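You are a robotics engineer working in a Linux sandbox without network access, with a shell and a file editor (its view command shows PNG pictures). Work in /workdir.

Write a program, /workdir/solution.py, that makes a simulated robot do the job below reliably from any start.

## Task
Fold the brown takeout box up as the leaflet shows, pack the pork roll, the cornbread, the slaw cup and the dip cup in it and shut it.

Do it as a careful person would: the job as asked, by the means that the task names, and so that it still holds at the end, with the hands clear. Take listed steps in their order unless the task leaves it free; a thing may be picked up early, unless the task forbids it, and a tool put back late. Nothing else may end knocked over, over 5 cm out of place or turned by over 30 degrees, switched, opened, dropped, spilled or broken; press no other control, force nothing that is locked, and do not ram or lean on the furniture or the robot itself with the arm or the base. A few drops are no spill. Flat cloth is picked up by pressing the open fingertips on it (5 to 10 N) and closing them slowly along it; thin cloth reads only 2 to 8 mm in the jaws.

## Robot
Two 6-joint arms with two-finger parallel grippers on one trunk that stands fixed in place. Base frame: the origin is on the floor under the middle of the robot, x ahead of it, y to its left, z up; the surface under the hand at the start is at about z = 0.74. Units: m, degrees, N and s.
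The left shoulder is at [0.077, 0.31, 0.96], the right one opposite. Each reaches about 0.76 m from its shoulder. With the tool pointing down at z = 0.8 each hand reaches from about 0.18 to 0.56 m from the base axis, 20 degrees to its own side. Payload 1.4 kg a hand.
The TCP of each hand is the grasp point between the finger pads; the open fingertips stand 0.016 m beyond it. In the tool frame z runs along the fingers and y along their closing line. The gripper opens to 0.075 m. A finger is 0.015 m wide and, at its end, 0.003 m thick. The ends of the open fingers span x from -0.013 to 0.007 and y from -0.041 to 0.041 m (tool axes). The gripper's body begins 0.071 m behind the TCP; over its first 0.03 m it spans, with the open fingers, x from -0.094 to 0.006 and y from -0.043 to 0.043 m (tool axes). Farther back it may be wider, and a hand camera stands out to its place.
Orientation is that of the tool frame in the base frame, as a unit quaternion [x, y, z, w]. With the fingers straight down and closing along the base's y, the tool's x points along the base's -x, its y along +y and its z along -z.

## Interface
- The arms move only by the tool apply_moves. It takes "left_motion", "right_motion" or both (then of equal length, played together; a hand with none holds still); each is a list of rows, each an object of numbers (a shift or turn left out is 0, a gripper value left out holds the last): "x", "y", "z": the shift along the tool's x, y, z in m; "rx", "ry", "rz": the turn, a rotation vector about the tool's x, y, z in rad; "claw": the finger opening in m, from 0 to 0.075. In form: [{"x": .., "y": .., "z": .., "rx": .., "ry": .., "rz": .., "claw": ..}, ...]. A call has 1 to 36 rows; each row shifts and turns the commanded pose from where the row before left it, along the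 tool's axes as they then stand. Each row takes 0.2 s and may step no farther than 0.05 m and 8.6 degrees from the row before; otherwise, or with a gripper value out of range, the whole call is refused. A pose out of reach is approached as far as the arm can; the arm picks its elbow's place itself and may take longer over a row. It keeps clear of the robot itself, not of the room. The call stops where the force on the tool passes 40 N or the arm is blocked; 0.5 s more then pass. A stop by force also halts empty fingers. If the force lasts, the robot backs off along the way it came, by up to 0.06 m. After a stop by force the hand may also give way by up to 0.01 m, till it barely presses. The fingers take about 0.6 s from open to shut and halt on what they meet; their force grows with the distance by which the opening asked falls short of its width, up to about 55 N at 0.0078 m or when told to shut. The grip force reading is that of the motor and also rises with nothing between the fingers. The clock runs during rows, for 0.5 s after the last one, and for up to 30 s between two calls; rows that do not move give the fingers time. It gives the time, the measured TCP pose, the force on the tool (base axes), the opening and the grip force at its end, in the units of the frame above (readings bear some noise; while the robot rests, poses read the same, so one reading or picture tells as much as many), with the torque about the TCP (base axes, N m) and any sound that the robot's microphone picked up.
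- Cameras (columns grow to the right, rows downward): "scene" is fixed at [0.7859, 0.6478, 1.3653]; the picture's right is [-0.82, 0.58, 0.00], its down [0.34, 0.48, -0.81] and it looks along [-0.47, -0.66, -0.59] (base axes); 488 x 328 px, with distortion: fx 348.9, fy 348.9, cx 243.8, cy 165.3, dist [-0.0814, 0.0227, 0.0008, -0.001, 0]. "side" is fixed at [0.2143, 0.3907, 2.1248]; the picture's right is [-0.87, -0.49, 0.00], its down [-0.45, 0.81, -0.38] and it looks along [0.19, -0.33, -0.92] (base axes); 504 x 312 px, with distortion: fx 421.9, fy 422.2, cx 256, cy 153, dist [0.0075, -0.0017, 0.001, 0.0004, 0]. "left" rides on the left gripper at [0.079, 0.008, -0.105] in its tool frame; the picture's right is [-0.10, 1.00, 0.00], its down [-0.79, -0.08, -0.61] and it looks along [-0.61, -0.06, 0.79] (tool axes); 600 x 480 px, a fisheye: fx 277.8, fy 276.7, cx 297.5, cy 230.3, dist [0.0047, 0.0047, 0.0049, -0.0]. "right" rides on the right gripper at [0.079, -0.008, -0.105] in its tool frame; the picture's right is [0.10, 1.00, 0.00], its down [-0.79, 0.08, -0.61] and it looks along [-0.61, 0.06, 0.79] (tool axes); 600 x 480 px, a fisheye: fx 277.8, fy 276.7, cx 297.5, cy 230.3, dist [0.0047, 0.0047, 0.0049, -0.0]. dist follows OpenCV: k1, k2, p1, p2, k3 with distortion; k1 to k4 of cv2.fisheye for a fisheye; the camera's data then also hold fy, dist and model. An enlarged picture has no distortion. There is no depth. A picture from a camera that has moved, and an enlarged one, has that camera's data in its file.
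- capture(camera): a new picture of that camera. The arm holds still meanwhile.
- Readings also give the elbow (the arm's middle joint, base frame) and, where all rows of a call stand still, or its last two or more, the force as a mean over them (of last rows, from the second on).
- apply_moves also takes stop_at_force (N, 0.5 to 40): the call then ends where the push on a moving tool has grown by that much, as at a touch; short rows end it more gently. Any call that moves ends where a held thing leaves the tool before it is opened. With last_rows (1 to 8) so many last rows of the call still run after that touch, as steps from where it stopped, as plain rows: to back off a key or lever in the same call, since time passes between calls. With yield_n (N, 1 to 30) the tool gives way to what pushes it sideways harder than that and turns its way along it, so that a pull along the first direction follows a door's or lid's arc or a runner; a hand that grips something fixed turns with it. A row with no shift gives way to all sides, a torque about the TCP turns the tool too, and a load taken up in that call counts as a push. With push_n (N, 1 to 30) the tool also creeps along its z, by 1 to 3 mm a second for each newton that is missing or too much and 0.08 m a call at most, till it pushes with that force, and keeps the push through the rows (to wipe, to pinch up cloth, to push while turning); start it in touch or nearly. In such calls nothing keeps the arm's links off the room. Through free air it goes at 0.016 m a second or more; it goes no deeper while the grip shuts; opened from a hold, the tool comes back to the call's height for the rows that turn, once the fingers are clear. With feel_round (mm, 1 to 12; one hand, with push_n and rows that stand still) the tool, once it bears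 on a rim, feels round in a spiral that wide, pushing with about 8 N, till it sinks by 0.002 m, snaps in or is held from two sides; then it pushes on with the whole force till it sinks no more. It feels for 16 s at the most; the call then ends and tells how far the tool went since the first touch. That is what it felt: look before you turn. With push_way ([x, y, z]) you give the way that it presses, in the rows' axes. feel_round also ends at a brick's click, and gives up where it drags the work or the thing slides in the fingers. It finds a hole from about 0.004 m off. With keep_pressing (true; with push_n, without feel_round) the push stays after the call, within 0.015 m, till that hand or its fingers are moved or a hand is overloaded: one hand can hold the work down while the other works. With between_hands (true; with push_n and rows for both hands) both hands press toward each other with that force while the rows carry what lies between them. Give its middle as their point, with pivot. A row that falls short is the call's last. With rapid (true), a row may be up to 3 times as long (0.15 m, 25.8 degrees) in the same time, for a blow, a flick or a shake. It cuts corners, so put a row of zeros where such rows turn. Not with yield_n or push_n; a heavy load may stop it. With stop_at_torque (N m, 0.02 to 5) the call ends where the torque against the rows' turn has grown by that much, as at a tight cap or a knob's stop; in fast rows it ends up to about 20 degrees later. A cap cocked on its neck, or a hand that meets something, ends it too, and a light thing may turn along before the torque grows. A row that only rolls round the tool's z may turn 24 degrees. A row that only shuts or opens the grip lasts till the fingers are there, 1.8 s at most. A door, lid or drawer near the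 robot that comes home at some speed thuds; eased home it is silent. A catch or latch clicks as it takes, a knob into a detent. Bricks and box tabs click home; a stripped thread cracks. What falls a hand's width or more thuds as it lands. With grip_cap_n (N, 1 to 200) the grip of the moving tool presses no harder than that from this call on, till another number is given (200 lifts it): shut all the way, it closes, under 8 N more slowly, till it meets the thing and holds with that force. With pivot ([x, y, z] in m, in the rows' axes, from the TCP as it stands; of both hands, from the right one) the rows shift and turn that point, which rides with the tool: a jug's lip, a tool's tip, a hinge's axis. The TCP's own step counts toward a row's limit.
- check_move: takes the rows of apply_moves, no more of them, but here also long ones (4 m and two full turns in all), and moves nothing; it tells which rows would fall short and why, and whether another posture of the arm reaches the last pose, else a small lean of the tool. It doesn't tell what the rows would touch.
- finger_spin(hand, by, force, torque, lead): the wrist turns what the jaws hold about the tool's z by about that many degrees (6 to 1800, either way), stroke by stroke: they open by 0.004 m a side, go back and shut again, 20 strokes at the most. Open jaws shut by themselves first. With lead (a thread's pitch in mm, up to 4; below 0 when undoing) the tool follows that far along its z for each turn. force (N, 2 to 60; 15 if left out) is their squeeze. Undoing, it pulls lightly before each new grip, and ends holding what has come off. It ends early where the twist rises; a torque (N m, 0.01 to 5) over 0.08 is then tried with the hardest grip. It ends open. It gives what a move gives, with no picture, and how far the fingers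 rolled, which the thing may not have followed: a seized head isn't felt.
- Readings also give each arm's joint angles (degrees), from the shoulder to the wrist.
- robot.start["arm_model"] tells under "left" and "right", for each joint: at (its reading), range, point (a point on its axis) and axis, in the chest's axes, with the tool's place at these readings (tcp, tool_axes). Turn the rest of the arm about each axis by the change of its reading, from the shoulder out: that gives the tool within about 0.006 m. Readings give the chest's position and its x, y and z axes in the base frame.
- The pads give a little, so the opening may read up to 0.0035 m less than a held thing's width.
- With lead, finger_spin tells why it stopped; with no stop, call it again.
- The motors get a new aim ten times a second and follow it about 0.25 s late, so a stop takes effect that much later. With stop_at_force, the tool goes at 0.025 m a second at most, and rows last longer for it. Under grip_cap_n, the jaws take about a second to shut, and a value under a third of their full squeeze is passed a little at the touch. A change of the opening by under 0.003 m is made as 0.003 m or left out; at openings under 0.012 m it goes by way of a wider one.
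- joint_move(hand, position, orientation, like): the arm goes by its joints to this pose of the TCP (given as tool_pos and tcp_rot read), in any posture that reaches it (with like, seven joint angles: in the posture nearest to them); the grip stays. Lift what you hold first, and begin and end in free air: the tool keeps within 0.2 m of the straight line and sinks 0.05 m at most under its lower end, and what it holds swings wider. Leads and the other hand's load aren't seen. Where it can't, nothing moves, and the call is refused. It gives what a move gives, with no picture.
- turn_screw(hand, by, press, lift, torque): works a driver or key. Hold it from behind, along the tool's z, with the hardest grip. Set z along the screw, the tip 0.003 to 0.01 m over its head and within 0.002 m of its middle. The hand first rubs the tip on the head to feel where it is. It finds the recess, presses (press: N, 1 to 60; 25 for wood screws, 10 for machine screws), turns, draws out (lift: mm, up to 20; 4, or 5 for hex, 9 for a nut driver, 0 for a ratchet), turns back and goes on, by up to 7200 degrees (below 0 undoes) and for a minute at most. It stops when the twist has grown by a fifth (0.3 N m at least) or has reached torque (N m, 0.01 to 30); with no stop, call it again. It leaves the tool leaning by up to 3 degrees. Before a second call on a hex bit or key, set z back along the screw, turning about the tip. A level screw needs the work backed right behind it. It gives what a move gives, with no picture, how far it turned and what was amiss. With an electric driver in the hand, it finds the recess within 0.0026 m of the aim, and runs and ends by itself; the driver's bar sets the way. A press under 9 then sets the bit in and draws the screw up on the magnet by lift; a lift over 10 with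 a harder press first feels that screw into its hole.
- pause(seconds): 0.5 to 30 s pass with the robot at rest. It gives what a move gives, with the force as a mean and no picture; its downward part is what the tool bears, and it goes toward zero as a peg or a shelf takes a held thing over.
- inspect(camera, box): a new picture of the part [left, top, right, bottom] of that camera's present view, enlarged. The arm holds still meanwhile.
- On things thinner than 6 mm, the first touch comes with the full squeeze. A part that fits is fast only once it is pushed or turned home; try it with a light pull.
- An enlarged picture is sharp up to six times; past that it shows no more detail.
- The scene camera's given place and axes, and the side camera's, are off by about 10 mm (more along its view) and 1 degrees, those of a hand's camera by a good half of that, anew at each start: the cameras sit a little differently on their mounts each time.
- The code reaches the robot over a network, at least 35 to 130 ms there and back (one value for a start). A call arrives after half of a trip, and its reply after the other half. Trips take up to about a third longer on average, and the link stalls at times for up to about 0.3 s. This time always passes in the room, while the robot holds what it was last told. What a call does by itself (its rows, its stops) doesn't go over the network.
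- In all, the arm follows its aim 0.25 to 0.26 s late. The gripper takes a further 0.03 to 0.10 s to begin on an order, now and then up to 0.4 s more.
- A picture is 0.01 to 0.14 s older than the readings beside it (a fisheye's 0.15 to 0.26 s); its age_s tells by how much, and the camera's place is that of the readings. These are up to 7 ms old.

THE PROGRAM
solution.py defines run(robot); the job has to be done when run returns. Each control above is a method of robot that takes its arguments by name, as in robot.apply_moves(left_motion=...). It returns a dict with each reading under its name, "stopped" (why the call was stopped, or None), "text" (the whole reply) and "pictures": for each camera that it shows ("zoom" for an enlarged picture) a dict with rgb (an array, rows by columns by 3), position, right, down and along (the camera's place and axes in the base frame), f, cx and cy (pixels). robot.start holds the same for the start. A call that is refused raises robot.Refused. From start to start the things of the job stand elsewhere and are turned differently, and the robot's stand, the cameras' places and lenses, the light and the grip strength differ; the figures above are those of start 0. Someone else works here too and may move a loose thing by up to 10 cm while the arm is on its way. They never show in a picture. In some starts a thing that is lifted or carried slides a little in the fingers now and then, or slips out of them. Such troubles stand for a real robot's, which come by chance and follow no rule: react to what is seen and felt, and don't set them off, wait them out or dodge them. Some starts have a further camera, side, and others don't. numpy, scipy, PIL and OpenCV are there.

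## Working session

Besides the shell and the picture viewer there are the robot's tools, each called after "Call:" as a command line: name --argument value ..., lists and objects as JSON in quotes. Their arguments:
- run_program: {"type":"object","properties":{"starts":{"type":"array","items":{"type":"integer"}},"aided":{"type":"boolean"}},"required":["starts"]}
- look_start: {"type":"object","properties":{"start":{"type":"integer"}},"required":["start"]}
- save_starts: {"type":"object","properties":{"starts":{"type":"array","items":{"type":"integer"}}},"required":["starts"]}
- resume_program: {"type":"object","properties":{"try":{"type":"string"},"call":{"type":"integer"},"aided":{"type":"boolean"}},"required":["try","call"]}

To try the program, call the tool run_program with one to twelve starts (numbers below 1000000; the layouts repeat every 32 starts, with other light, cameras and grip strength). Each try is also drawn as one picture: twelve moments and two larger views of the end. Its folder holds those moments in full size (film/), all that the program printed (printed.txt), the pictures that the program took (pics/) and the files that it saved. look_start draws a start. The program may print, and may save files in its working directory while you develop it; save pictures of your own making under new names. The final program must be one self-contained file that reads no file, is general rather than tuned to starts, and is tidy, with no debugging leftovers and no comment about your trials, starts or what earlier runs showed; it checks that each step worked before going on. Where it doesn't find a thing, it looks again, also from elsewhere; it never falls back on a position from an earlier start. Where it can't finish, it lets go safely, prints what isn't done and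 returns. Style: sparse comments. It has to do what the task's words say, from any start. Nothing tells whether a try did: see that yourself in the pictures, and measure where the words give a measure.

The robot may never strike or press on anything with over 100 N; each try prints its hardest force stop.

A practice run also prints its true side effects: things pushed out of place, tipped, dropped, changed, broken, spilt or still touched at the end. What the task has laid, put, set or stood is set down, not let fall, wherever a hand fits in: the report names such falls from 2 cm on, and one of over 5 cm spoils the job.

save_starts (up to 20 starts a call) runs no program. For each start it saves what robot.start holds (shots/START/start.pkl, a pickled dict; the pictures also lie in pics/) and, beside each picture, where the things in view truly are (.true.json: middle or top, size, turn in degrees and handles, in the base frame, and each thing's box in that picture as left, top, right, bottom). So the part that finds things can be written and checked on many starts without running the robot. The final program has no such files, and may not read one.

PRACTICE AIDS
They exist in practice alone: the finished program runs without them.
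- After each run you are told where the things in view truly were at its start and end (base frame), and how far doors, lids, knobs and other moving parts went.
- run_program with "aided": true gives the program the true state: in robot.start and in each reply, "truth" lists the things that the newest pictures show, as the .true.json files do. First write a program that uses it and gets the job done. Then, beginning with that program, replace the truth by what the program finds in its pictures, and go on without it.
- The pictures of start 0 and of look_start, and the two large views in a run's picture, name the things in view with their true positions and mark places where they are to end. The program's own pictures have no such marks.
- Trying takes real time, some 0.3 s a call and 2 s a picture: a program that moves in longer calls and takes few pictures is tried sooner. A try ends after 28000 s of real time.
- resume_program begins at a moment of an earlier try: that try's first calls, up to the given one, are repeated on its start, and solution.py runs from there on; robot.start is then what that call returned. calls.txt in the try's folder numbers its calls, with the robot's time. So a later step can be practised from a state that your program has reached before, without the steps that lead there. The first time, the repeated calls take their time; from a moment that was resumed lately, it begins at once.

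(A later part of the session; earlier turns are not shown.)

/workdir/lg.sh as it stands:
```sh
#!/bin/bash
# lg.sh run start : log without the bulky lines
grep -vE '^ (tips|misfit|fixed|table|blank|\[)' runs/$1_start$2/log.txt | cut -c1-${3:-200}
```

```bash
cd /workdir; for s in 2 3 7 12 21 10 5 9; do echo "=== $s"; ./lg.sh 096 $s 185 | grep -vE '^\s*[0-9]+ (r[0-9]+|press|close|load)|FOOD|fit ' | grep -B4 -E '^PRINT.*(way|reach|room|stuck|slid|get at|move)' | grep -v '^--' ; done | cut -c1-185 | head -120
```

```text
=== 2
 crease short 2.3 a 147.5 sunk 17.6 [1.6 0. 13.8] <345 -109 182> far=146
 crease short 2.5 a 150.6 sunk 20.7 [1.5 -0. 15. ] <345 -109 182> far=149
 held <345 -109 182> near=88 nbe=-31 nfe=-31 far=149 fbe=-36 ffe=-36
 !! 288 apply_moves left hand out of reach, approached as far as the arm can: row 5 (row 5: the arm would meet the robot's body; short by 0.004 m and 1.0 degrees)
PRINT Trouble at the step "far": the right arm was held up (out of reach)
 glance right 102 0.85 124 [2.1 -1.6 -2. ]
 wall near 2.6 21.1 <387 -86 164> near=80 nbe=-27 nfe=88 far=82 ffe=86
 left [-0.8 -0.8 -0.4] <389 -50 164> near=80 nbe=-27 nfe=88 far=82 ffe=86
 !! 607 apply_moves right hand out of reach, approached as far as the arm can: row 1 (row 1: the arm would meet the other arm; short by 0.02 m and 0.0 degrees)
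PRINT Trouble at the step "far back ear": the right arm was held up (out of reach)
=== 3
 try inner [330. -190. 135.] cost 3.31 merit 0.53
 try inner [330. -130. 159.] cost 3.39 merit 0.97
 carry 0.88 cornbread left [-0. -3.9 11. ] [-0. -0.5 -0.9] [590. 105. 25.8] 0
 seen [-0.9 0.3 0. ] -0.7
PRINT Trouble at the step "inner": something is in the way of the left hand
 wall far 2.4 23.6 <335 -178 151> front=45 top=12 inner=12 near=76 nbe=84 nfe=89 far=80 fbe=86 ffe=90
 left [1.7 1.5 3.4] <387 -50 135 t2> front=44 top=12 inner=12 near=76 nbe=84 nfe=88 far=78 fbe=86 ffe=90
 LOOK 637 True err [-0.1 0. 0.5] front=45/44 inner=23/24 near=76/76 nbe=85/? nfe=91/88 far=79/78 fbe=85/86 ffe=91/? 
 glance right 99 0.90 116 [4.2 -0.8 -0.5]
PRINT Trouble at the step "top": something is in the way of the right hand
=== 7
 left [1. 0.1 0. ] <351 -89 143> near=81 nfe=88 far=82 fbe=-33 ffe=92
 LOOK 370 True err [-1.6 0.8 -0.2] near=81/82 nbe=-35/-34 nfe=90/88 far=82/82 fbe=-33/-33 ffe=93/92 
 pair 0.77 far back ear right z [-0. -0.3 -0.9] x [0.3 0.9 -0.3] pin [50. -50.] [-0.5 0.1 -0.9]
 pin left [25. -22.8 40.5]
PRINT Trouble at the step "far back ear": something is in the way of the left hand
=== 12
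 nip 0.99 near right top 40 [0. 0. -1.] [0. 1. 0.]
 glance right 56 0.95 55 [0.9 -2. 1.1]
 !! 145 apply_moves right hand out of reach, approached as far as the arm can: row 1 (row 1: the arm would meet the other arm; short by 0.011 m and 2.0 degrees)
 !! 146 apply_moves right hand out of reach, approached as far as the arm can: row 1 (row 1: the arm would meet the other arm; short by 0.006 m and 0.0 degrees)
PRINT Trouble at the step "near": the right arm was held up (out of reach)
 leg 56.599999999999994 7.0 [1.8 0.3 -1.4] <566 200 779 -81 t0>
 down 56.599999999999994 [1. -0.2 -0.2] <565 200 760 -81 t0>
 carry 0.93 slaw cup left [2.7 -1.5 12. ] [0.3 -0.2 -1. ] [356.3 35.2 133.2] -32
 seen [3.5 0. 0. ] 0.0
PRINT Trouble at the step "pack": something is in the way of the left hand
== back (try 1) call 774 t 1034 cpu 103 [539.5 78.9 132.9]
 try back [430. -30. 149.2] cost 0.10 merit 0.81
 haul 1.00 left 1 [539.5 78.9 132.9] [430. -30. 149.2]
 glance left 90 0.98 101 [1.7 -0.6 -0.3]
PRINT Trouble at the step "back": something is in the way of the left hand
== back (try 1) call 787 t 1050 cpu 107 [539.2 78.7 132.9]
 try back [430. -30. 149.2] cost 0.10 merit 0.81
 haul 1.00 left 1 [539.2 78.7 132.9] [430. -30. 149.2]
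 glance left 100 0.97 102 [0.2 -2.3 -0.5]
PRINT Trouble at the step "back": something is in the way of the left hand
=== 21
 carry 0.92 dip cup left [2.3 0.6 9.9] [0.3 0.1 -1. ] [391.2 -38.1 179.8] -45
 seen [10.4 -3.4 0. ] 0.0
 carry 0.92 dip cup left [2.4 0. 9.9] [0.3 0. -1. ] [391.2 -38.1 179.8] -30
 seen [1.2 0.7 0. ] 0.0
PRINT Trouble at the step "pack": something is in the way of the left hand
=== 10
 try inner [310. -170. 111.2] cost 3.65 merit 0.47
 try inner [310. -130. 119.2] cost 4.02 merit 0.48
 try inner [330. -210. 135.2] cost 4.34 merit 0.49
 try inner [330. -170. 143.2] cost 4.40 merit 0.63
PRINT Trouble at the step "inner": there is no room for the pork roll
 LOOK 548 True err [-0.9 -1.1 -0.3] near=82/81 nbe=96/96 nfe=90/87 far=81/82 fbe=85/87 ffe=91/? 
== inner (try 1) call 552 t 784 cpu 123 [449.2 8.3 127.2]
 try inner [310. -150. 111.2] cost 3.66 merit 0.47
 try inner [330. -110. 151.2] cost 4.40 merit 0.76
PRINT Trouble at the step "inner": there is no room for the pork roll
 try inner [330. -210. 135.2] cost 4.40 merit 0.49
 try inner [310. -190. 119.2] cost 4.48 merit 0.49
 try inner [330. -250. 143.2] cost 4.59 merit 0.49
 try inner [370. -70. 151.2] cost 4.75 merit 0.67
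PRINT Trouble at the step "inner": there is no room for the pork roll
=== 5
=== 9
```

```bash
cd /workdir; cat src/f_cell.py; grep -n -A16 '^STEPS' src/*.py | cut -c1-220
```

```text
# How unsure the places of a fixed camera and of a hand's camera are, in metres and radians.
ROUGH, FINE = ((0.012, 0.02), (0.012, 0.07)), ((0.0005, 0.001), (0.002, 0.006))
REACHES = 0.04, 0.025, 0.015, 0.008, 0.004, 0.002


class Cell:
    """What is known of the things on the table, and the moves and pictures by which it is learnt."""

    def __init__(self, robot):
        self.robot, self.lenses = robot, robot.start['pictures']
        self.arms = Arm(robot, 'right'), Arm(robot, 'left')
        self.arms[0].other, self.arms[1].other = self.arms[::-1]
        self.gains = {name: balance(picture) for name, picture in self.lenses.items()}
        self.fixed = {name: told_pose(picture) for name, picture in self.lenses.items() if name not in SIDE}
        self.box, self.leaflet, self.table = Box(0.4, 0, 180), None, None
        self.foods, self.packed, self.focus = {}, {}, vec(0, 0.05, 0.02)

    def contents(self, box):
        return [Food(name, *box.w(x, y, 0)[:2], box.yaw + turn, TABLE + CARD) for name, (x, y, turn) in self.packed.items()]

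    def things(self, but=(), box=None):
        """The slabs that the arms must keep off; till all is surveyed, they are taken generously."""
        slabs = self.leaflet.slabs() if self.leaflet else []
        if not self.table:
            return [(middle, R, half + 0.025) for middle, R, half in slabs] + [(vec(0.5, 0, TABLE), np.eye(3), vec(1, 1, 0.045))]
        return slabs + [slab for food in [*self.foods.values(), *self.contents(box or self.box)] if food.name not in but for slab in food.slabs()]

    def balls(self, arm):
        return cloud(arm, arm.q, ik(arm.name, *arm.cmd)[0], arm.claw)

    def way_to(self, arm, tip, R, claw=0.0, other=None):
        way = route(arm, arm.q, arm.joints(tip, R), self.box, self.things(), other or self.balls(arm.other), max(claw, arm.claw))
        return np.r_[[arm.q], way]

    def travel(self, arm, tip, R, claw=0.0, way=None):
        if arm.adrift:
            arm.resync()
        arm.shift, arm.bias, arm.burden = ZERO, np.zeros(6), ZERO
        arm.take_stock()
        way = self.way_to(arm, tip, R, claw) if way is None else way
        arm.path([Point(*pose, claw=claw) for pose in thin(arm, way)], step=0.048, turn=8.4, grip_cap_n=200)

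    def rest(self, arm, target, others=()):
        other = [np.concatenate(part) for part in zip(bulk(*self.balls(arm.other)), *others)]
        q = plan_rest(arm, self.lenses[arm.name], target, self.box, self.things(), [eye for eye, _ in self.fixed.values()], other)
        self.travel(arm, *arm.pose(q), arm.claw)
        arm.watched = target

    def watch(self, arms=None, target=None):
        target = self.box.w(self.focus) if target is None else target
        for arm in arms or sorted(self.arms, key=lambda a: -a.pos[2]):
            if arm.watched is None or norm(arm.watched - target) > 0.1:
                self.rest(arm, target)

    def make_way(self, arm, balls):
        if ball_gap(*self.balls(arm), *balls) < 0.06:
            self.rest(arm, self.box.w(self.focus), [bulk(*balls)])

    def clear_for(self, arm, poses):
        """Gets the other arm out of the way of this one's points."""
        q = np.array([arm.joints(*point[:2]) for point in poses])
        self.make_way(arm.other, cloud(arm, q, [loaded(arm.name, a, point[2]) for a, point in zip(q, poses)], WIDE))

    def shot(self, name, doubts=FINE, zoom=None, picture=None):
        """A new picture; of a fixed camera, the part that shows the given points."""
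        self.arms[0].calm()
        arm = {arm.name: arm for arm in self.arms}.get(name)
        eye, R = arm.camera(arm.q) if arm else self.fixed[name]
        if zoom is not None and not arm:
            uv, size = project(self.lenses[name], (zoom - eye) @ R), np.array(self.lenses[name]['rgb'].shape[1::-1])
            part = np.r_[np.clip(uv.min(0) - 10, 0, size - 60), np.clip(uv.max(0) + 10, 60, size)]
            picture = self.robot.inspect(camera=name, box=part.astype(int).tolist())['pictures']['zoom']
        picture = picture or self.robot.capture(camera=name)['pictures'][name]
        balls = [np.concatenate(part) for part in zip(*(a.body(a.q, a.width, screen) for a in self.arms))]
        return Shot(picture, (eye, R), doubts[bool(arm)], self.gains[name], balls, TRUNK)

    def shots(self, P, hands=None):
        return [self.shot(name, zoom=P) for name in [*self.fixed, *(arm.name for arm in hands or self.arms)]]

    def around(self, margin):
        return np.concatenate([self.box.rim() + way * margin for way in (UP, *hor(vec(0, 90, 180, 270)))])

    def find_things(self):
        """Finds the blank and the leaflet roughly, from other places if need be."""
        shots = [self.shot(name, ROUGH, picture=picture) for name, picture in self.lenses.items()]
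        for y, turn in ((0.42, 20), (0.22, 0), (0.32, 45), (None, None)):
            box = find_blank(shots)
            self.leaflet = find_leaflet(shots) if box else None
            if self.leaflet:
                self.box = box
                return
            for arm in self.arms if y else ():
                self.travel(arm, vec(0.27, y * SIDE[arm.name], 1.0), rz(-turn * SIDE[arm.name]) @ frame(lean(0, 15), hor(180)), WIDE)
            shots = [self.shot(name, ROUGH) for name in self.lenses]
        raise Failed('the blank and its leaflet are not to be seen')

    def fingertips(self, arm, pictures):
        """The pixels of the open fingers' tips on which several pictures agree."""
        tips = []
        for y in vec(-1, 1) * (arm.width / 2 + 0.0013):
            guess, lower = (arm.tip_pixel(pictures[0], y, arm.cal, back) for back in (0, 0.01))
            found = [find_fingertip(picture, self.gains[arm.name], guess, guess - lower) for picture in pictures]
            found = np.reshape([uv for uv in found if uv is not None], (-1, 2))
            log('   tips', arm.name, guess, (found - guess).T)  #D
            found = found[(norm(found - found[:, None]) < 1.5).sum(1) > max(1, len(found) / 2)]
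            tips += [(y, *np.median(found, 0))] if len(found) else []
        return tips

    def calibrate(self):
        """Learns each arm's errors from its camera's views of the blank."""
        views, pictures, tips = ({arm: [] for arm in self.arms} for _ in range(3))
        for count in (8, 4, 4):
            for arm in [arm for arm in self.arms if len(views[arm]) < 6 or not tips[arm]]:
                tour = plan_views(arm, self.lenses[arm.name], self.box, self.things(), count)
                self.make_way(arm.other, cloud(arm, tour, tour, WIDE))
                for q in tour:
                    self.travel(arm, *arm.pose(q), WIDE)
                    shot = self.shot(arm.name, ROUGH)
                    pictures[arm].append(shot.lens)
                    if refine(self.box, [shot], REACHES, ZERO)[0] >= 45:
                        views[arm].append((arm.q, self.box.b(shot.eye), self.box.R.T @ shot.R))
            if min(map(len, views.values())) >= 4:
                calibrate(self.arms, self.box, views, tips, self.lenses)
                tips = {arm: self.fingertips(arm, pictures[arm]) for arm in self.arms}
                note('views', views={a.name: views[a] for a in views}, tips={a.name: tips[a] for a in tips}, box=self.box.pose)  #D
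                misfit = calibrate(self.arms, self.box, views, tips, self.lenses)
                log('   misfit %.2f' % misfit, [len(v) for v in views.values()], self.box.pose * [1000, 1000, 1], *[a.cal / CAL_SIGMA for a in self.arms])  #D
                if misfit < 2 and all(len(views[arm]) >= 6 and tips[arm] for arm in self.arms):
                    return
        raise Failed('the hands\' cameras have seen too little of the blank')

    def survey(self):
        """Brings the cameras and the arms into one frame and finds all things in it."""
        self.find_things()
        self.calibrate()
        self.watch()
        for name in self.fixed:
            shot = self.shot(name, ROUGH, self.around(0.04))
            count = refine(self.box, [shot], REACHES, ZERO)[0]
            log('   fixed', name, count, (shot.eye - self.fixed[name][0]) * 1000, np.degrees(logm(shot.R @ self.fixed[name][1].T)))  #D
            self.fixed[name] = (shot.eye, shot.R) if count > 50 else None
        self.fixed = {name: pose for name, pose in self.fixed.items() if pose}
        shots = [self.shot(name) for name in [*self.fixed, *SIDE]]
        locate(self.leaflet, shots, (0.03, 0.03, 5), (0.02, 0.012, 0.008), 1000)
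        table = find_table(shots[:len(self.fixed)] or shots, self.box)
        self.find_foods(Food.KINDS, self.box.w(0, -0.36, 0), 0.36)
        table.bear(np.concatenate([self.box.w(PANELS['base'][3]), [self.leaflet.c]] + [food.balls()[0] for food in self.foods.values()]))
        self.table = table

    def spot(self, name, shots, near, spread, floor=TABLE):
        """Looks for one food in the pictures."""
        others = [slab for food in [*self.foods.values(), *self.contents(self.box)] if food.name != name for slab in food.slabs()]
        others += self.leaflet.slabs() + (self.box.shape() if name == 'pork roll' and floor == TABLE else [])
        found = find_food(name, [shot.without(others) for shot in shots], near, spread, self.box.slabs(), floor)
        note('food', name=name, shots=shots, near=near, spread=spread, others=others, floor=floor, found=found, box=self.box, leaflet=self.leaflet)  #D
        found = judge_food(self, name, found, near, spread, floor)  #D
        return found

    def find_foods(self, names, near, spread):
        """Finds the foods on the table round that place, else further off."""
        names = sorted(names, key=lambda name: name == 'pork roll')
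        for shift, wider in ((ZERO, 0), (vec(0, 0.15, 0), 0.1), (vec(0.1, -0.15, 0), 0.2), (vec(-0.1, 0, 0), 0.3)):
            self.watch(target=near + shift)
            shots = self.shots(near + hor(np.arange(0, 360, 45)) * (spread + wider))
            for name in list(names):
                self.foods.pop(name, None)
                found = self.spot(name, shots, near, spread + wider)
                if found:
                    self.foods[name] = found
                    names.remove(name)
            if not names:
                return
        raise Failed(f'the {names[0]} is not to be seen')

    def look(self, turned=(), spread=0.0, hands=None):
        """Fits the box to new pictures: its pose within the spread, and the hinges that may have turned far."""
        if not hands:
            self.watch()
        shots = [shot.without(self.things()) for shot in self.shots(self.around(spread + 0.02), hands)]
        note('look', shots=shots, box=self.box, turned=turned, spread=spread, things=self.things(), still=bool(hands))  #D
        seen = any(fit_box(self.box, shots, turned, within, () if hands else WALLS + ('front', 'inner', 'back', 'lid') + TUCKS) for within in (spread, 0.13))
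        seen = judge(self, seen)  #D
        if not seen:
            raise Failed('the box is not to be made out')

    def glance(self, arm):
        """Checks from close by that the box is where it was, and takes up the arm's small error."""
        shot = self.shot(arm.name).without(self.things())
        note('glance', shots=[shot], box=self.box, things=self.things(), arm=arm.name, tip=arm.pos)  #D
        tip, box = (arm.pos - shot.eye) @ shot.R, self.box.bent({})
        count = refine(box, [shot], (0.008, 0.004, 0.002), ZERO, {name: 2 for name in NAMES if box.angles[name]})[0]
        share, seen = outline_share(box, [shot])
        log('   glance', arm.name, count, '%.2f' % share, seen, (shot.eye + shot.R @ tip - arm.pos) * 1000)  #D
        if seen > 40 and share < 0.3:
            raise Failed('the box has moved')
        if count > 30:
            arm.shift = arm.shift + capped(shot.eye + shot.R @ tip - arm.pos, 0.005)
src/e_plan.py:637:STEPS = {
src/e_plan.py-638-    'near': Step((0.34, -0.05), (0.1, 0.22), 0.44, 15, 84, 87),
src/e_plan.py-639-    'far': Step((0.45, -0.08), (0.15, 0.22), 0.44, 15, 84, 87),
src/e_plan.py-640-    'far front ear': Step((0.42, -0.05), (0.085, 0.36), 0.425, 0, 78, 88),
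src/e_plan.py-641-    'near front ear': Step((0.36, 0.02), (0.14, 0.26), 1, 0, 78, 88),
src/e_plan.py-642-    'far back ear': Step((0.42, -0.1), (0.12, 0.24), 1, 0, 78, 88),
src/e_plan.py-643-    'near back ear': Step((0.36, -0.1), (0.085, 0.27), 1, 0, 78, 88),
src/e_plan.py-644-    'inner': Step((0.42, 0.07), (0.11, 0.22), 0.44, 13, 40, 53),
src/e_plan.py-645-    'top': Step((0.42, 0.05), (0.11, 0.22), 1, 0, 0, 81),
src/e_plan.py-646-    'pack': Step((0.4, 0.02), (0.1, 0.15), 1, 0, 0, 0),
src/e_plan.py-647-    'far wing': Step((0.4, -0.14), (0.13, 0.17), 0.44, 13, 90, 95),
src/e_plan.py-648-    'near wing': Step((0.32, -0.08), (0.08, 0.17), 0.44, 13, 90, 95),
src/e_plan.py-649-    'flap': Step((0.36, -0.18), (0.11, 0.19), 0.44, 13, 58, 66),
src/e_plan.py-650-    'back': Step((0.35, -0.1), (0.11, 0.22), 1, 0, 14, 18),
src/e_plan.py-651-    'shut': Step((0.41, 0.07), (0.1, 0.17), 1, 0, 0, 0),
src/e_plan.py-652-}
src/e_plan.py-653-HINGE = {'inner': 'front', 'top': 'front', 'pack': 'front', 'shut': 'back'}
```

```bash
cd /workdir; sed -n 560,636p src/e_plan.py; sed -n 653,740p src/e_plan.py
```

```text
        score = rate(arm, [(P + UP * z, Q, ZERO, box, (), width) for z in (0, 0.025, 0.05)], things).reshape(len(tips), -1)
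        return np.where(score > 0.3, score, -np.inf)

    best = NO_PLAN
    for arm in arms:
        take = merits(arm, food, slice(None), food.wide)
        kinds = [k for k in np.argsort(flaws - take.max(0))[:30] if take[:, k].max() - flaws[k] > best.merit]
        for rank, goal in enumerate(goals if kinds else []):
            turns = goal.yaw - food.yaw + food.turns() - food.turns()[:, None]
            swing = azimuth(goal.c - shoulder(arm.name)) - azimuth(food.c - shoulder(arm.name))
            both = np.minimum(take[:, None, kinds], merits(arm, goal, kinds, food.loose)) - flaws[kinds] - np.abs(wrap(turns - swing))[..., None] / 900 - rank / 40
            for i, j, k in zip(*np.unravel_index(np.argsort(-both, None)[:12], both.shape)):
                if both[i, j, k] <= best.merit:
                    break
                tip, R, turn = tips[i, kinds[k]], Rs[i, kinds[k]], swing + wrap(turns[i, j] - swing)
                stops = stations(food, goal, turn)
                P = np.array([at.w(tip) for at in stops]) + np.outer(heights(arm, stops, tip, R, box, things), UP)
                if rate(arm, [(P, np.array([at.R for at in stops]) @ R, ZERO, box, (), food.loose)], things).min() > 0.3:
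                    best = Plan(both[i, j, k], arm, (tip, R, goal, turn))
    return best


def in_view(arm, q, lens, P):
    """Which of the points the hand's camera sees past the hand."""
    eye, axes = arm.camera(q)
    uv = project(lens, (P - eye[:, None]) @ axes) - [lens['cx'], lens['cy']]
    return (norm(uv) < lens['f']) & (uv[..., 1] > 15 - lens['cy']) & (uv[..., 1] < np.maximum(10, np.abs(uv[..., 0]) - 110))


def plan_rest(arm, lens, target, box, things, eyes, other):
    """Where the arm can wait with its camera on the target, out of the fixed cameras' views and of the other arm's way."""
    x, y, z, roll = combos(np.arange(0.2, 0.56, 0.07), np.arange(-0.04, 0.6, 0.07) * SIDE[arm.name], (0.89, 0.95, 1.01, 1.07), np.arange(0, 360, 30))
    tips = np.c_[x, y, z]
    q, lee = arm.solve(tips, frame(target - tips, vec(1, 0.01, 0)) @ rz(roll) @ ry(8))
    q, tips, lee = q[lee > 6], tips[lee > 6], lee[lee > 6]
    P = np.r_[box.rim()[::12], target + hor(np.arange(0, 360, 30)) * 0.1]
    P = P[norm(P - target) < 0.2]
    centres, radii = bulk(*arm.body(q, WIDE, screen))
    score = merit(lee, np.minimum(room(arm, q, box, things, (), WIDE), guarded(arm, q, WIDE)) / 4) * 2 + 2 * crowding(ball_gap(centres, radii, *other) / 2.2)
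    for eye in eyes:
        offsets = centres - np.float32(eye)
        score -= 1.5 * (offsets @ np.float32(unit(P - eye).T) > np.sqrt(norm(offsets) ** 2 - radii ** 2)[..., None]).any(1).mean(1)
    score += in_view(arm, q, lens, P).mean(1) - 1.5 * np.abs(norm(tips - target) - 0.25) - np.abs(q - arm.q).max(1) / 400
    return q[np.argmax(score - 4 * np.maximum(0, 0.16 - SIDE[arm.name] * (tips - target)[:, 1]))]


def plan_views(arm, lens, box, things, count):
    """Unlike postures from which the hand's camera sees much of the blank's outline; from the first ones, card lies behind the fingertips."""
    qs = []
    for spot in box.w([(0, y, 0) for y in (-0.12, -0.04, 0.04, 0.12, 0.2)]):
        Rs = postures(arm.name, spot, (0, 15, 30, 45))
        for back in (0.13, 0.18, 0.24):
            q, lee = arm.solve(spot - Rs @ vec(RANDOM.uniform(-0.6, 0), 0, 1) * back, Rs)
            qs.append(q[lee > 10])
    q = np.concatenate(qs)
    q = q[in_view(arm, q, lens, box.contour(box.c + 100 * UP)[0][::4]).mean(1) > 0.45]
    q = q[(room(arm, q, box, things, (), WIDE) > 0.03) & (guarded(arm, q, WIDE) > 0.03)]
    if len(q) < count:
        raise Failed(f'the {arm.name} hand can\'t look at the blank')
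    (tip, R), eye = arm.pose(q), arm.camera(q)[0]
    rays = tip - eye + R[..., 1] * vec(-0.06, 0.06)[:, None, None]
    hits = np.abs(box.b(eye + rays * ((TABLE - eye[:, 2]) / rays[..., 2])[..., None]) - [0, 0.08, 0])
    backed = ((hits[..., 0] < np.where(hits[..., 1] < 0.2, 0.13, 0.08)) & (hits[..., 1] < 0.24)).sum(0)
    scaled, picks = q / [20, 20, 30, 40, 35, 60], []
    unlike = norm(scaled - scaled.mean(0))
    for k in range(count):
        picks.append(np.argmax(unlike + 10 * backed * (k < 3)))
        unlike = np.min([norm(scaled - scaled[i]) for i in picks], 0)
    tour = [arm.q]
    while picks:
        tour.append(q[picks.pop(np.argmin(np.abs(q[picks] - tour[-1]).max(1)))])
    return tour[1:]


# For each step: the oval of places that suit its hinge and how far these may lie from a shoulder, the angle that a nip must give first,
# the angle that is enough, and where it comes to rest.
Step = namedtuple('Step', 'middle radii reach nip enough rest')
HINGE = {'inner': 'front', 'top': 'front', 'pack': 'front', 'shut': 'back'}
LOCKED = {'front': 90, 'top': 81, 'inner': 98} | dict.fromkeys(FRONT_EARS, 90)


def outcome(step, box):
    """The angles that the step should leave; a wall's ears are bent back a little as it is creased."""
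    if step in WALLS:
        return {step: STEPS[step].rest} | {ear: -25 for ear in EARS if step in lineage(ear)}
    if step in CHAIN:
        return LOCKED if step == 'top' else {'front': STEPS[step].rest, 'inner': 20}
    return {step: STEPS[step].rest} if step in PANELS else {}


def flat(box, step):
    """Whether the step's panel lies too low for a finger to get under it."""
    return STEPS[step].nip > 0 and sum(box.angles[name] for name in (CHAIN if step == 'inner' else [step])) < STEPS[step].nip


def claim(step, box):
    """The slabs that the box, and the fingers that work on it, take up on the table."""
    if step not in PANELS or not STEPS[step].nip:
        return box.shape()
    O, M = box.bent({step: 0}).hinge(step)
    return box.shape() + [(O + M[:, 0] * span(step), M, vec(0.035, 0.04, 0.02))]


def site(step, box, poses, leaflet, table, foods):
    """For each pose of the box: how far it is from suiting the step, the room left to what can't be moved, and the room to each food."""
    origin, turns, places = box.moved((0, 0, 0)), np.float32(rz(-poses[:, 2])), np.float32(poses * [1, 1, 0])[:, None]
    rule, fixed = STEPS[step], leaflet.slabs()

    def placed(P):
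        return np.float32(np.reshape(P, (-1, 3))) @ turns + places

    O, M = origin.bent({step: 0}).hinge(step) if step in PANELS else (origin.c, None)
    rim = origin.rim()[::4]
    moving = CARRIES[OWNER[::4], NAMES.index(HINGE.get(step, step))]
    raised = np.r_[rim[moving], rim[rim[:, 2] > TABLE + 0.04]] * [1, 1, 0] + UP * 0.82
    gaps = [slab_gap(placed(rim), 0.015, fixed), slab_gap(placed(O), 0.11 if rule.nip else 0.06, fixed), slab_gap(placed(raised), 0.01, TRUNK[:1]),
            table.inside(placed(origin.w(PANELS['base'][3]))).min(-1) + (0.02 if step == 'shut' else -0.005)]
    gaps.append(norm(placed(rim)[..., :2]).min(-1) - 0.09)
    if rule.nip:
        gaps.append(table.inside(placed(O + M[:, 0] * 0.071))[:, 0])
    rooms = [slab_gap((np.float32(food.balls()[0]) - places) @ turns.transpose(0, 2, 1), food.balls()[1], claim(step, origin)) for food in foods]
    far = np.hypot(norm((placed(O)[:, 0, :2] - rule.middle) / rule.radii), (step == 'shut') * wrap(poses[:, 2] - 175) / 40)
    far = np.maximum(far, 0.9 + 4 * (np.min([norm((placed(O)[:, 0] - shoulder(name))[:, :2]) for name in SIDE], 0) - rule.reach))
    return far, np.min(gaps, 0), np.reshape(rooms, (-1, len(poses)))


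MOVE, ROOMY = 0.6, 0.022


def itinerary(steps, box, leaflet, table, foods):
    """Poses for the box, and for each step the box as it then stands and the cost of doing that step and the later ones from each pose."""
    yaws = np.r_[box.yaw, table.yaw + np.arange(-24, max(25, wrap(181 - table.yaw)), 8)]
    poses = np.r_[[box.pose], np.c_[(*combos(np.arange(0.25, 0.58, 0.02), np.arange(-0.33, 0.26, 0.02), yaws),)]]
    poses = poses[np.r_[True, site('pack', box, poses[1:], leaflet, table, [])[1] > -0.12]]
    boxes = [box]
    for step in steps[:-1]:
        boxes.append(boxes[-1].bent(outcome(step, boxes[-1])))
    costs, later = [], 0
    for k in reversed(range(len(steps))):
        far, gap, rooms = site(steps[k], boxes[k], poses, leaflet, table, foods if 'pack' in steps[k:] else [])
        cost = later + far ** 2 * 0.5 + 10 * np.maximum(0, far - 0.9) + 200 * np.maximum(0, 0.008 - gap) + 0.5 * ramp(-rooms, -0.035, -ROOMY).sum(0)
        costs.insert(0, cost + np.abs(wrap(poses[:, 2] - table.yaw)) / 300 + 50 * (poses[:, 2] != box.yaw) * (not handles(boxes[k])))
        later = np.minimum(costs[0], costs[0].min() + MOVE)
    return poses, boxes, costs


def shelves(food, claimed, things, table):
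    """Free places for the food within easy reach, the nearest first."""
    x, y, yaw = combos(np.arange(0.2, 0.72, 0.015), np.arange(-0.45, 0.6, 0.015), food.yaw + vec(0, 45, 90, 135) if food.long else food.yaw)
    places = np.c_[x, y, TABLE + 0 * x]
    centres, radii = food.balls()
    centres = np.float32(food.b(centres) @ rz(-yaw) + places[:, None])
    gap = np.min([table.inside(centres).min(-1) - 0.035, slab_gap(centres, radii, claimed) - ROOMY - 0.005, slab_gap(centres, radii, things) - 0.025,
                  slab_gap(centres, radii, TRUNK) - 0.06], 0)
    reach = np.min([norm((places - shoulder(name))[:, :2]) for name in SIDE], 0)
    cost = norm(places - food.c) + 3 * np.maximum(0, reach - 0.52) + 8 * np.maximum(0, 0.02 - gap) + np.abs(yaw - food.yaw) / 3000
    found = []
    for i in np.argsort(cost):
        if gap[i] > 0 and len(found) < 6 and all(norm(places[i] - other.c) > 0.05 for other in found):
            found.append(Food(food.name, x[i], y[i], yaw[i]))
    return found
```

```bash
cd /workdir; ls runs/096_start12 | head; ls runs/096_start12/pics | wc -l; for s in 3 12 21; do echo "== $s"; ./lg.sh 096 $s 200 | grep -A14 -E '^PRINT.*(pack|inner).*in the way' | grep -E 'PRINT|FOOD|carry|seen|shut' | cut -c1-150; done; ./lg.sh 096 12 200 | grep -B12 -A22 -m1 '^PRINT.*back.*in the way' | cut -c1-200; sed -n 1,200p dbg/dbg.py | grep -n 'def \|class '
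```

```text
calls.txt
ck_158.pkl
ck_200.pkl
ck_323.pkl
ck_431.pkl
ck_480.pkl
ck_568.pkl
ck_647.pkl
ck_65.pkl
ck_719.pkl
396
== 3
PRINT Trouble at the step "inner": something is in the way of the left hand
 FOOD 506 cornbread err [-0.5 -2.4 -0.5] 0.82 230 
 FOOD 506 slaw cup err [-1.2 -3. 0. ] 0.76 252 
 FOOD 506 dip cup err [-0.5 -2.4 0. ] 0.86 152 
 FOOD 506 pork roll err None None WRONG 
 carry 0.90 cornbread left [3.4 0. 10.4] [0.4 0. -0.9] [560. 105. 25.5] -0
 FOOD 512 cornbread err [-0.3 -0.6 -0.2] 0.94 79 
 seen [0.2 1.7 0. ] 0.2
 shut 43.8 3.9 [-0.9 1.2 -5.1] <569 92 757 -64 t0>
== 12
PRINT Trouble at the step "pack": something is in the way of the left hand
 FOOD 431 slaw cup err [2.6 -2.2 0. ] 0.88 270 
 FOOD 431 dip cup err [1.4 -1.7 0. ] 0.91 288 
 carry 0.93 slaw cup left [2.7 -1.5 12. ] [0.3 -0.2 -1. ] [356.6 35.4 133.2] -32
 FOOD 437 slaw cup err [2.1 -1.1 0. ] 0.98 70 
 seen [-0.5 1.1 0. ] 0.0
 shut 54.0 8.3 [-1.9 0.9 -4.4] <564 198 760 -81 t0>
 FOOD 455 slaw cup err [0.2 0.3 0. ] 0.69 128 
== 21
PRINT Trouble at the step "pack": something is in the way of the left hand
 FOOD 299 dip cup err [0.6 -3.4 0. ] 0.86 236 
 carry 0.92 dip cup left [2.1 1.2 9.9] [0.3 0.2 -1. ] [391.4 -38.1 179.8] -30
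 FOOD 305 dip cup err [2.9 1.1 0. ] 0.98 72 
 seen [2.3 4.5 0. ] 0.0
 shut 48.300000000000004 6.5 [-2.9 0.7 -7.5] <600 238 756 140 t0>
 FOOD 324 dip cup err None None WRONG 
 glance right 98 0.97 93 [-0.8 -0. 0.6]
 760 flap 79 err [0 -3 1] pin [0 1] <542 84 133> flap=81
 761 flap 94 err [0 3 -2] pin [0 2] <542 84 133> flap=83
 762 flap 94 err [0 2 -2] pin [0 3] <542 84 133> flap=83
 763 flap 108 err [0 3 -1] pin [0 4] <542 84 133> flap=95
 held <542 84 133> flap=96 near=88 nbe=-32 nw=94 fw=93
 fit 0.95 771
 LOOK 774 True err [1.5 -1.1 0.7] flap=57/56 near=88/88 nbe=-33/-32 nfe=-31/-30 nw=94/94 fw=92/93 
== back (try 1) call 774 t 1034 cpu 103 [539.5 78.9 132.9]
 try back [430. -30. 149.2] cost 0.10 merit 0.81
 haul 1.00 left 1 [539.5 78.9 132.9] [430. -30. 149.2]
 glance left 90 0.98 101 [1.7 -0.6 -0.3]
PRINT Trouble at the step "back": something is in the way of the left hand
 fit 0.96 851
 LOOK 787 True err [1.3 -1.3 0.7] flap=57/56 near=88/88 nbe=-33/-32 nfe=-31/-30 nw=94/94 fw=92/93 
== back (try 1) call 787 t 1050 cpu 107 [539.2 78.7 132.9]
 try back [430. -30. 149.2] cost 0.10 merit 0.81
 haul 1.00 left 1 [539.2 78.7 132.9] [430. -30. 149.2]
 glance left 100 0.97 102 [0.2 -2.3 -0.5]
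PRINT Trouble at the step "back": something is in the way of the left hand
 fit 0.96 850
 LOOK 800 True err [1.4 -1.4 0.7] flap=57/56 near=88/88 nbe=-33/-32 nfe=-31/-30 nw=94/94 fw=92/93 
== back (try 1) call 800 t 1067 cpu 111 [539.3 78.6 132.9]
 try back [430. -30. 149.2] cost 0.10 merit 0.82
 haul 1.00 left 1 [539.3 78.6 132.9] [430. -30. 149.2]
 glance left 100 0.96 102 [0.4 -2.7 -0.1]
 wall near 2.7 20.6 <540 87 134> flap=56 near=88 nbe=-32 nfe=-30 nw=94
 left [-2.1 1.4 -3.3] <434 -19 150 t1> flap=56 near=88 nbe=-32 nfe=-30 fw=93
 fit 0.96 768
 LOOK 821 True err [0.3 -0. 0.7] flap=57/56 near=88/88 nbe=-33/-32 nfe=-31/-30 nw=94/94 fw=93/93 
 pair 0.82 back right z [-0. -0.1 -1. ] x [-0. 1. -0.1] pin [50. 10.] [-0.5 -0.1 -0.9]
 pin left [-1.1 2.5 -1.7]
 glance right 100 0.99 98 [-0.5 0.9 -0.9]
 wing 2.7 8.7
 835 fw 93 err [0 1 -2] pin [0 0] <434 -19 150> back=10 lid=-1 fw=92
7:def log(*a):
13:def abbr(n): return ''.join(w[0] for w in n.split()) if ' ' in n else n
14:class Tap:
15:    def __init__(s, robot, n=0):
20:    def take(s, r, moved):
27:    def __getattr__(s, name):
28:        def call(**kw):
40:def tstr(name=None):
45:def fstr(name):
48:def say(arm, t, tip, slid):
53:def st(tag, p, a):
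58:class Pk(pickle.Pickler):
59:    def persistent_id(s, o):
62:class Un(pickle.Unpickler):
63:    def persistent_load(s, k): return globals()[k]
65:def note(kind, **data):
71:def true_pose():
74:def judge(cell, seen):
91:def judge_food(cell, name, found, near, spread, floor):
105:class Halt(Exception): pass
107:def checkpoint(job, step):
113:def load_job(path):
122:def print(*a, **k):
125:def run(robot):
141:def layout_of(start):
```

```bash
cd /workdir; ./lg.sh 096 7 200 | grep -B14 -A14 -m1 '^PRINT.*in the way' | cut -c1-170; sed -n 368,386p runs/096_start7/calls.txt | cut -c1-160; ls runs/096_start7/pics | awk -F_ '$1>=365 && $1<=390' | tr '\n' ' '; sed -n 1,60p dbg/dbg.py
```

```text
 FOOD 338 dip cup err [1.5 -0.4 0. ] 0.98 71 
 seen [2.7 -1.9 0. ] 0.0
 shut 48.599999999999994 7.1 [-4. 2.9 -7.8] <543 -2 756 26 t0>
 leg 48.599999999999994 7.4 [-8.2 5.5 -20.8] <539 0 762 26 t2>
 leg 48.599999999999994 6.6 [-3.9 6.1 -7.9] <495 166 776 41 t0>
 down 48.599999999999994 [-0.9 -0.5 -3.8] <499 162 760 41 t0>
 haul 1.00 right 1 [345.3 -157.2 112.9] [370. -90. 143.4]
 glance right 120 0.81 134 [0.9 -1.2 0.9]
 wall far 2.4 23.7 <326 -156 113> near=81 nfe=88 far=82 fbe=-33 ffe=92
 left [1. 0.1 0. ] <351 -89 143> near=81 nfe=88 far=82 fbe=-33 ffe=92
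 fit 0.92 692
 LOOK 370 True err [-1.6 0.8 -0.2] near=81/82 nbe=-35/-34 nfe=90/88 far=82/82 fbe=-33/-33 ffe=93/92 
 pair 0.77 far back ear right z [-0. -0.3 -0.9] x [0.3 0.9 -0.3] pin [50. -50.] [-0.5 0.1 -0.9]
 pin left [25. -22.8 40.5]
PRINT Trouble at the step "far back ear": something is in the way of the left hand
 fit 0.16 645
 fit 0.92 635
 LOOK 382 True err [-1.3 0.6 -0.4] near=91/91 nbe=-35/-34 nfe=90/88 far=82/82 fbe=-32/-33 ffe=93/91 
 FOOD 386 cornbread err [-2.9 1.8 0.3] 0.82 311 
 FOOD 386 slaw cup err [-5.1 1.8 0. ] 0.78 190 
 FOOD 386 dip cup err [-2.4 1.3 0. ] 0.88 261 
 FOOD 386 pork roll err [-1.9 2.5 1.1] 0.96 277 
== far back ear (try 2) call 386 t 545 cpu 78 [397.1 -171.6 135.2]
 try far back ear [410. -150. 119.4] cost 4.88 merit 0.74
 haul 1.00 right 1 [397.1 -171.6 135.2] [410. -150. 119.4]
 glance right 77 0.82 84 [-1.2 -0.3 0.5]
 wall near 2.4 22.5 <379 -174 135> near=91 nbe=-34 nfe=88 far=82 ffe=91
 left [-0.5 -0.8 -1.6] <392 -153 119> near=91 nbe=-34 nfe=88 far=82 ffe=91
 fit 0.93 643
368 528.2 s inspect
369 528.4 s capture
370 528.5 s capture
371 535.6 s apply_moves
372 536.6 s apply_moves
373 537.5 s apply_moves
374 538.3 s apply_moves
375 539.8 s apply_moves
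376 541.6 s apply_moves
377 544.2 s apply_moves
378 545.3 s pause
379 545.4 s inspect
380 545.5 s inspect
381 545.7 s capture
382 545.8 s capture
383 554.1 s inspect
384 554.2 s inspect
385 554.3 s capture
386 554.5 s capture
368_zoom.json 368_zoom.png 369_zoom.json 369_zoom.png 370_right.json 370_right.png 371_left.json 371_left.png 378_left.json 378_left.png 

import pickle, time, sys, traceback, resource
np.set_printoptions(suppress=True, linewidth=220, precision=1)
LOG = None
TAP = None
def log(*a):
    global LOG
    LOG = LOG or open('log.txt', 'w')
    print(re.sub(r' +', ' ', ' '.join(str(x) for x in a)).replace('[ ', '['), file=LOG, flush=True)
LONG = {'back wall': 'back', 'right back ear': 'near back ear', 'right side': 'near', 'left back ear': 'far back ear', 'lid': 'lid', 'left side': 'far', 'right lid wing': 'near wing', 'front wall': 'front',
        'left lid wing': 'far wing', 'right front ear': 'near front ear', 'wall top': 'top', 'inner wall': 'inner', 'left front ear': 'far front ear', 'lid flap': 'flap'}
def abbr(n): return ''.join(w[0] for w in n.split()) if ' ' in n else n
class Tap:
    def __init__(s, robot, n=0):
        s.r, s.start, s.Refused, s.n, s.t = robot, robot.start, robot.Refused, n, 0
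        s.now, s.known, s.off, s.last = {}, {}, None, robot.start
        s.take(robot.start, True)
        for p in s.start.get('pictures', {}).values(): p['call'] = 0
    def take(s, r, moved):
        if moved: s.now = {}
        for t in r.get('truth') or []:
            if t['name'] == 'brown takeout box': s.now['box'] = (*t['centre'][:2], t['yaw'], t['tilt'])
            elif 'now' in t: s.now[LONG[t['name'][18:]]] = t['now']
            elif t['name'] in Food.KINDS: s.now[t['name']] = (*t['centre'], t['yaw'], t['tilt'])
        s.known.update(s.now)
    def __getattr__(s, name):
        def call(**kw):
            try: r = getattr(s.r, name)(**kw)
            except s.Refused as e:
                log('REFUSED', name, e); raise
            s.n += 1; s.last = r; s.t = r.get('t', s.t)
            s.take(r, name not in ('capture', 'inspect'))
            for p in (r.get('pictures') or {}).values(): p['call'] = s.n
            if name not in ('capture', 'inspect'):
                x = ' | '.join(l for l in r['text'].split('\n') if not l.startswith(('t:', 'left_', 'right_', 'left joints', 'right joints', 'chest', 'stops so far', 'truth')))[:330]
                if r.get('stopped') or 'heard' in x or 'out of reach' in x or name == 'joint_move': log('  !!', s.n, name, x)
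            return r
        return call
def tstr(name=None):
    o = TAP.now; b = o.get('box')
    out = f"<{b[0]*1000:.0f} {b[1]*1000:.0f} {b[2] % 360:.0f}{' t%d' % b[3] if b[3] else ''}> " if b else ''
    keys = [k for k in NAMES if k in o and (k in name if isinstance(name, (list, tuple)) else k == name if name else abs(o[k]) > 1.6)]
    return out + ' '.join(f'{abbr(k)}={o[k]:.0f}' for k in keys)
def fstr(name):
    f = TAP.now.get(name)
    return '<%.0f %.0f %.0f %.0f t%.0f>' % (f[0] * 1000, f[1] * 1000, f[2] * 1000, f[3], f[4]) if f else '<?>'
def say(arm, t, tip, slid):
    names = CHAIN if t.name == 'inner' else ['back', 'lid'] if t.name == 'lid' else ['back', 'lid', 'flap'] if isinstance(t, Cage) else [t.name]
    rel = {'near': ['near front ear'], 'far': ['far front ear']}.get(t.name, [t.name.split()[0]] if 'ear' in t.name.split() else ['back', 'lid'] if 'wing' in t.name else list(WALLS + FRONT_EARS) if t.name == 'inner' else [])
    if SAY: SAY(arm, t)
    log('    ', TAP.n, abbr(t.name), ' '.join('%.0f' % t.box.angles[n] for n in names), 'err', np.round((arm.pos - tip) @ t.box.R * 1000).astype(int), 'pin', np.round((slid @ t.box.R * 1000)[:2]).astype(int), tstr(list(names) + rel))
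def st(tag, p, a):
    c, Q = a.pose(a.q); w = a.width; s = np.sign(Q[:, 1] @ p.M[:, 0]); d = Q[:, 1] * s * (w / 2 + 0.001)
    O = p.box.bent({p.name: 0}).hinge(p.name)[0]; c = c + Q[:, 0] * p.corner
    f = lambda v: '(%.1f %.1f)' % tuple(((v - O) @ p.M * 1000)[::2])
    log('    ', TAP.n, tag, 'A', f(c - d), 'B', f(c + d), 'phi %.1f' % np.degrees(np.arcsin(unit(d)[2])), 'w %.1f' % (w * 1e3), 'sq', a.squeeze, 'F %.0f' % norm(vec(*a.reply.get(a.name + '_wrist_force', ZERO))), tstr(CHAIN if p.name == 'inner' else p.name))
class Pk(pickle.Pickler):
    def persistent_id(s, o):
        if isinstance(o, type) and globals().get(o.__name__) is o and o.__module__ == Box.__module__: return o.__name__
```

```bash
cd /workdir; ls runs/096_start7/pics | awk -F_ '$1+0>=369 && $1+0<=383' | tr '\n' ' '; ls runs/096_start7/film; cat mont.py | head -20; sed -n 60,150p dbg/dbg.py
```

```text
369_zoom.json 369_zoom.png 370_right.json 370_right.png 371_left.json 371_left.png 378_left.json 378_left.png 00_0s.png
01_43s.png
02_84s.png
03_110s.png
04_168s.png
05_236s.png
06_328s.png
07_461s.png
08_633s.png
09_746s.png
10_871s.png
11_1005s.png
import sys, numpy as np
from PIL import Image, ImageDraw
def mont(files, out, cols=3, scale=1.0, labels=None):
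    ims=[Image.open(f).convert('RGB') if isinstance(f,str) else Image.fromarray(f) for f in files]
    ims=[i.resize((int(i.width*scale),int(i.height*scale)),Image.LANCZOS) for i in ims]
    w=max(i.width for i in ims); h=max(i.height for i in ims)
    rows=(len(ims)+cols-1)//cols
    M=Image.new('RGB',(w*cols,h*rows))
    for k,i in enumerate(ims):
        d=ImageDraw.Draw(i); d.text((3,3), labels[k] if labels else (files[k][-34:] if isinstance(files[k],str) else str(k)), fill=(255,255,0))
        M.paste(i,((k%cols)*w,(k//cols)*h))
    M.save(out)
if __name__=='__main__':
    mont(sys.argv[4:], sys.argv[1], int(sys.argv[2]), float(sys.argv[3]))
        if isinstance(o, type) and globals().get(o.__name__) is o and o.__module__ == Box.__module__: return o.__name__
        if o is TAP and o is not None: return 'TAP'
class Un(pickle.Unpickler):
    def persistent_load(s, k): return globals()[k]
NOTES = None
def note(kind, **data):
    global NOTES
    NOTES = NOTES or open('notes.pkl', 'wb')
    if 'shots' in data: data['shots'] = [(*s.args, {k: v for k, v in s.lens.items() if k != 'rgb'}) for s in data['shots']]
    Pk(NOTES).dump(dict(data, kind=kind, call=TAP.n, truth=dict(TAP.now), known=dict(TAP.known), off=TAP.off)); NOTES.flush()
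OVERRIDE = True
def true_pose():
    b = TAP.now.get('box')
    return None if b is None or TAP.off is None else vec(*b[:3]) + TAP.off
def judge(cell, seen):
    box, p = cell.box, true_pose()
    if p is None:
        log('  LOOK', TAP.n, seen, box.pose * [1000, 1000, 1], ' '.join('%s=%.0f' % (abbr(k), v) for k, v in box.angles.items() if v)); return seen
    e = box.pose - p; e[2] = wrap(e[2])
    bad = norm(e[:2]) > 0.008 or abs(e[2]) > 2.5 or not seen
    true = dict(TAP.now)
    if 'top' in true and 'inner' in true: true['inner'] += true['top'] - box.angles['top']
    else: true.pop('inner', None)
    true.pop('top', None)
    wrong = [k for k in NAMES if k in true and abs(true[k] - box.angles[k]) > (8 if k != 'inner' or true[k] < 120 else 30)]
    log('  LOOK', TAP.n, seen, 'err', e * [1000, 1000, 1], ' '.join('%s=%.0f/%s' % (abbr(k), v, '%.0f' % true[k] if k in true else '?') for k, v in box.angles.items() if v or abs(true.get(k, 0)) > 2), 'WRONG' * bool(bad or wrong), wrong or '')
    if OVERRIDE:
        if bad: box.set(*p)
        box.angles.update({k: true[k] for k in wrong})
        return True
    return seen
def judge_food(cell, name, found, near, spread, floor):
    f = TAP.now.get(name)
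    if TAP.off is None and 'box' in TAP.known:
        TAP.off = cell.box.pose - TAP.known['box'][:3]; TAP.off[2] = wrap(TAP.off[2]); log('  off', TAP.off * [1000, 1000, 1])
    if f is None:
        log('  FOOD', TAP.n, name, found and found.pose * [1000, 1000, 1], found and '%.2f %.0f' % found.fit); return found
    true = Food(name, *(vec(*f[:2]) + TAP.off[:2]), f[3], floor)
    there = (np.abs(true.c - near)[:2] < spread).all()
    e = None
    if found:
        e = found.pose - true.pose; per = true.turns()[1]; e[2] = 0 if true.round else (e[2] + per / 2) % per - per / 2
    bad = there != bool(found) and (not found or norm(e[:2]) > 0.015) or found and (norm(e[:2]) > 0.015 or abs(e[2]) > 10)
    log('  FOOD', TAP.n, name, 'err', None if e is None else e * [1000, 1000, 1], found and '%.2f %.0f' % found.fit, 'WRONG' * bool(bad), '' if there else 'not there')
    return (true if there else None) if bad and OVERRIDE else found
class Halt(Exception): pass
HALT = lambda job, step: False
def checkpoint(job, step):
    log('== %s (try %d) call %d t %.0f cpu %.0f' % (step, job.tries[step] + 1, TAP.n, TAP.t, time.process_time()), job.box.pose * [1000, 1000, 1])
    with open('ck_%d.pkl' % TAP.n, 'wb') as f:
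        pics = job.lenses; job.lenses = {k: dict(p, rgb=np.broadcast_to(np.uint8(0), p['rgb'].shape).shape) for k, p in pics.items()}
        Pk(f).dump((job, TAP.n, TAP.off, TAP.known, RANDOM.bit_generator.state)); job.lenses = pics
    if HALT(job, step): raise Halt()
def load_job(path):
    job, TAP.n, TAP.off, TAP.known, RANDOM.bit_generator.state = Un(open(path, 'rb')).load()
    for step in STEPS: job.tries.setdefault(step, 0); job.shunned.setdefault(step, [])
    job.lenses = {k: dict(p, rgb=np.zeros(p['rgb'], np.uint8)) for k, p in job.lenses.items()}
    return job
RESUME = SAY = None
VARY = lambda down, inward, edge: (inward, edge)
EXTRA = None
_print = print
def print(*a, **k):
    if 'file' not in k: log('PRINT', *a)
    _print(*a, **k)
def run(robot):
    global TAP
    TAP = Tap(robot)
    global RESUME
    if isinstance(RESUME, dict): RESUME = next((p for t, p in RESUME.items() if abs(t - robot.start['t']) < 1.01), None)
    job = load_job(RESUME) if RESUME else Job(TAP)
    try:
        try:
            if not RESUME: job.survey()
            EXTRA(job) if EXTRA else job.work()
        except (Failed, robot.Refused) as reason:
            print(f'Stopped: {reason}. Not done: {", ".join(job.left())}.')
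            job.free_hands()
    except Halt: pass
    except Exception: log(traceback.format_exc())
    log('END call', TAP.n, 't', TAP.t, 'cpu %.0f' % time.process_time(), 'mem', resource.getrusage(0).ru_maxrss // 1024, ' '.join('%s=%.0f' % (abbr(k), TAP.known[k]) for k in NAMES if k in TAP.known))
def layout_of(start):
    lay = pickle.load(open('/workdir/layouts.pkl', 'rb'))
    c = next(t for t in start['truth'] if t['name'] == 'brown takeout box')
    return min(lay if isinstance(lay, dict) else range(len(lay)), key=lambda n: norm(vec(*lay[n]['box'][:2]) - c['centre'][:2]) + abs(wrap(lay[n]['box'][2] - c['yaw'])) / 300)
```

```bash
cd /workdir; ls runs/096_start7/pics | sort -n | tail -3; python3 mont.py m.png 2 0.9 runs/096_start7/pics/369_zoom.png runs/096_start7/pics/378_left.png runs/096_start7/pics/371_left.png runs/096_start7/film/07_461s.png
```

```text
785_right.png
786_left.json
786_left.png
```

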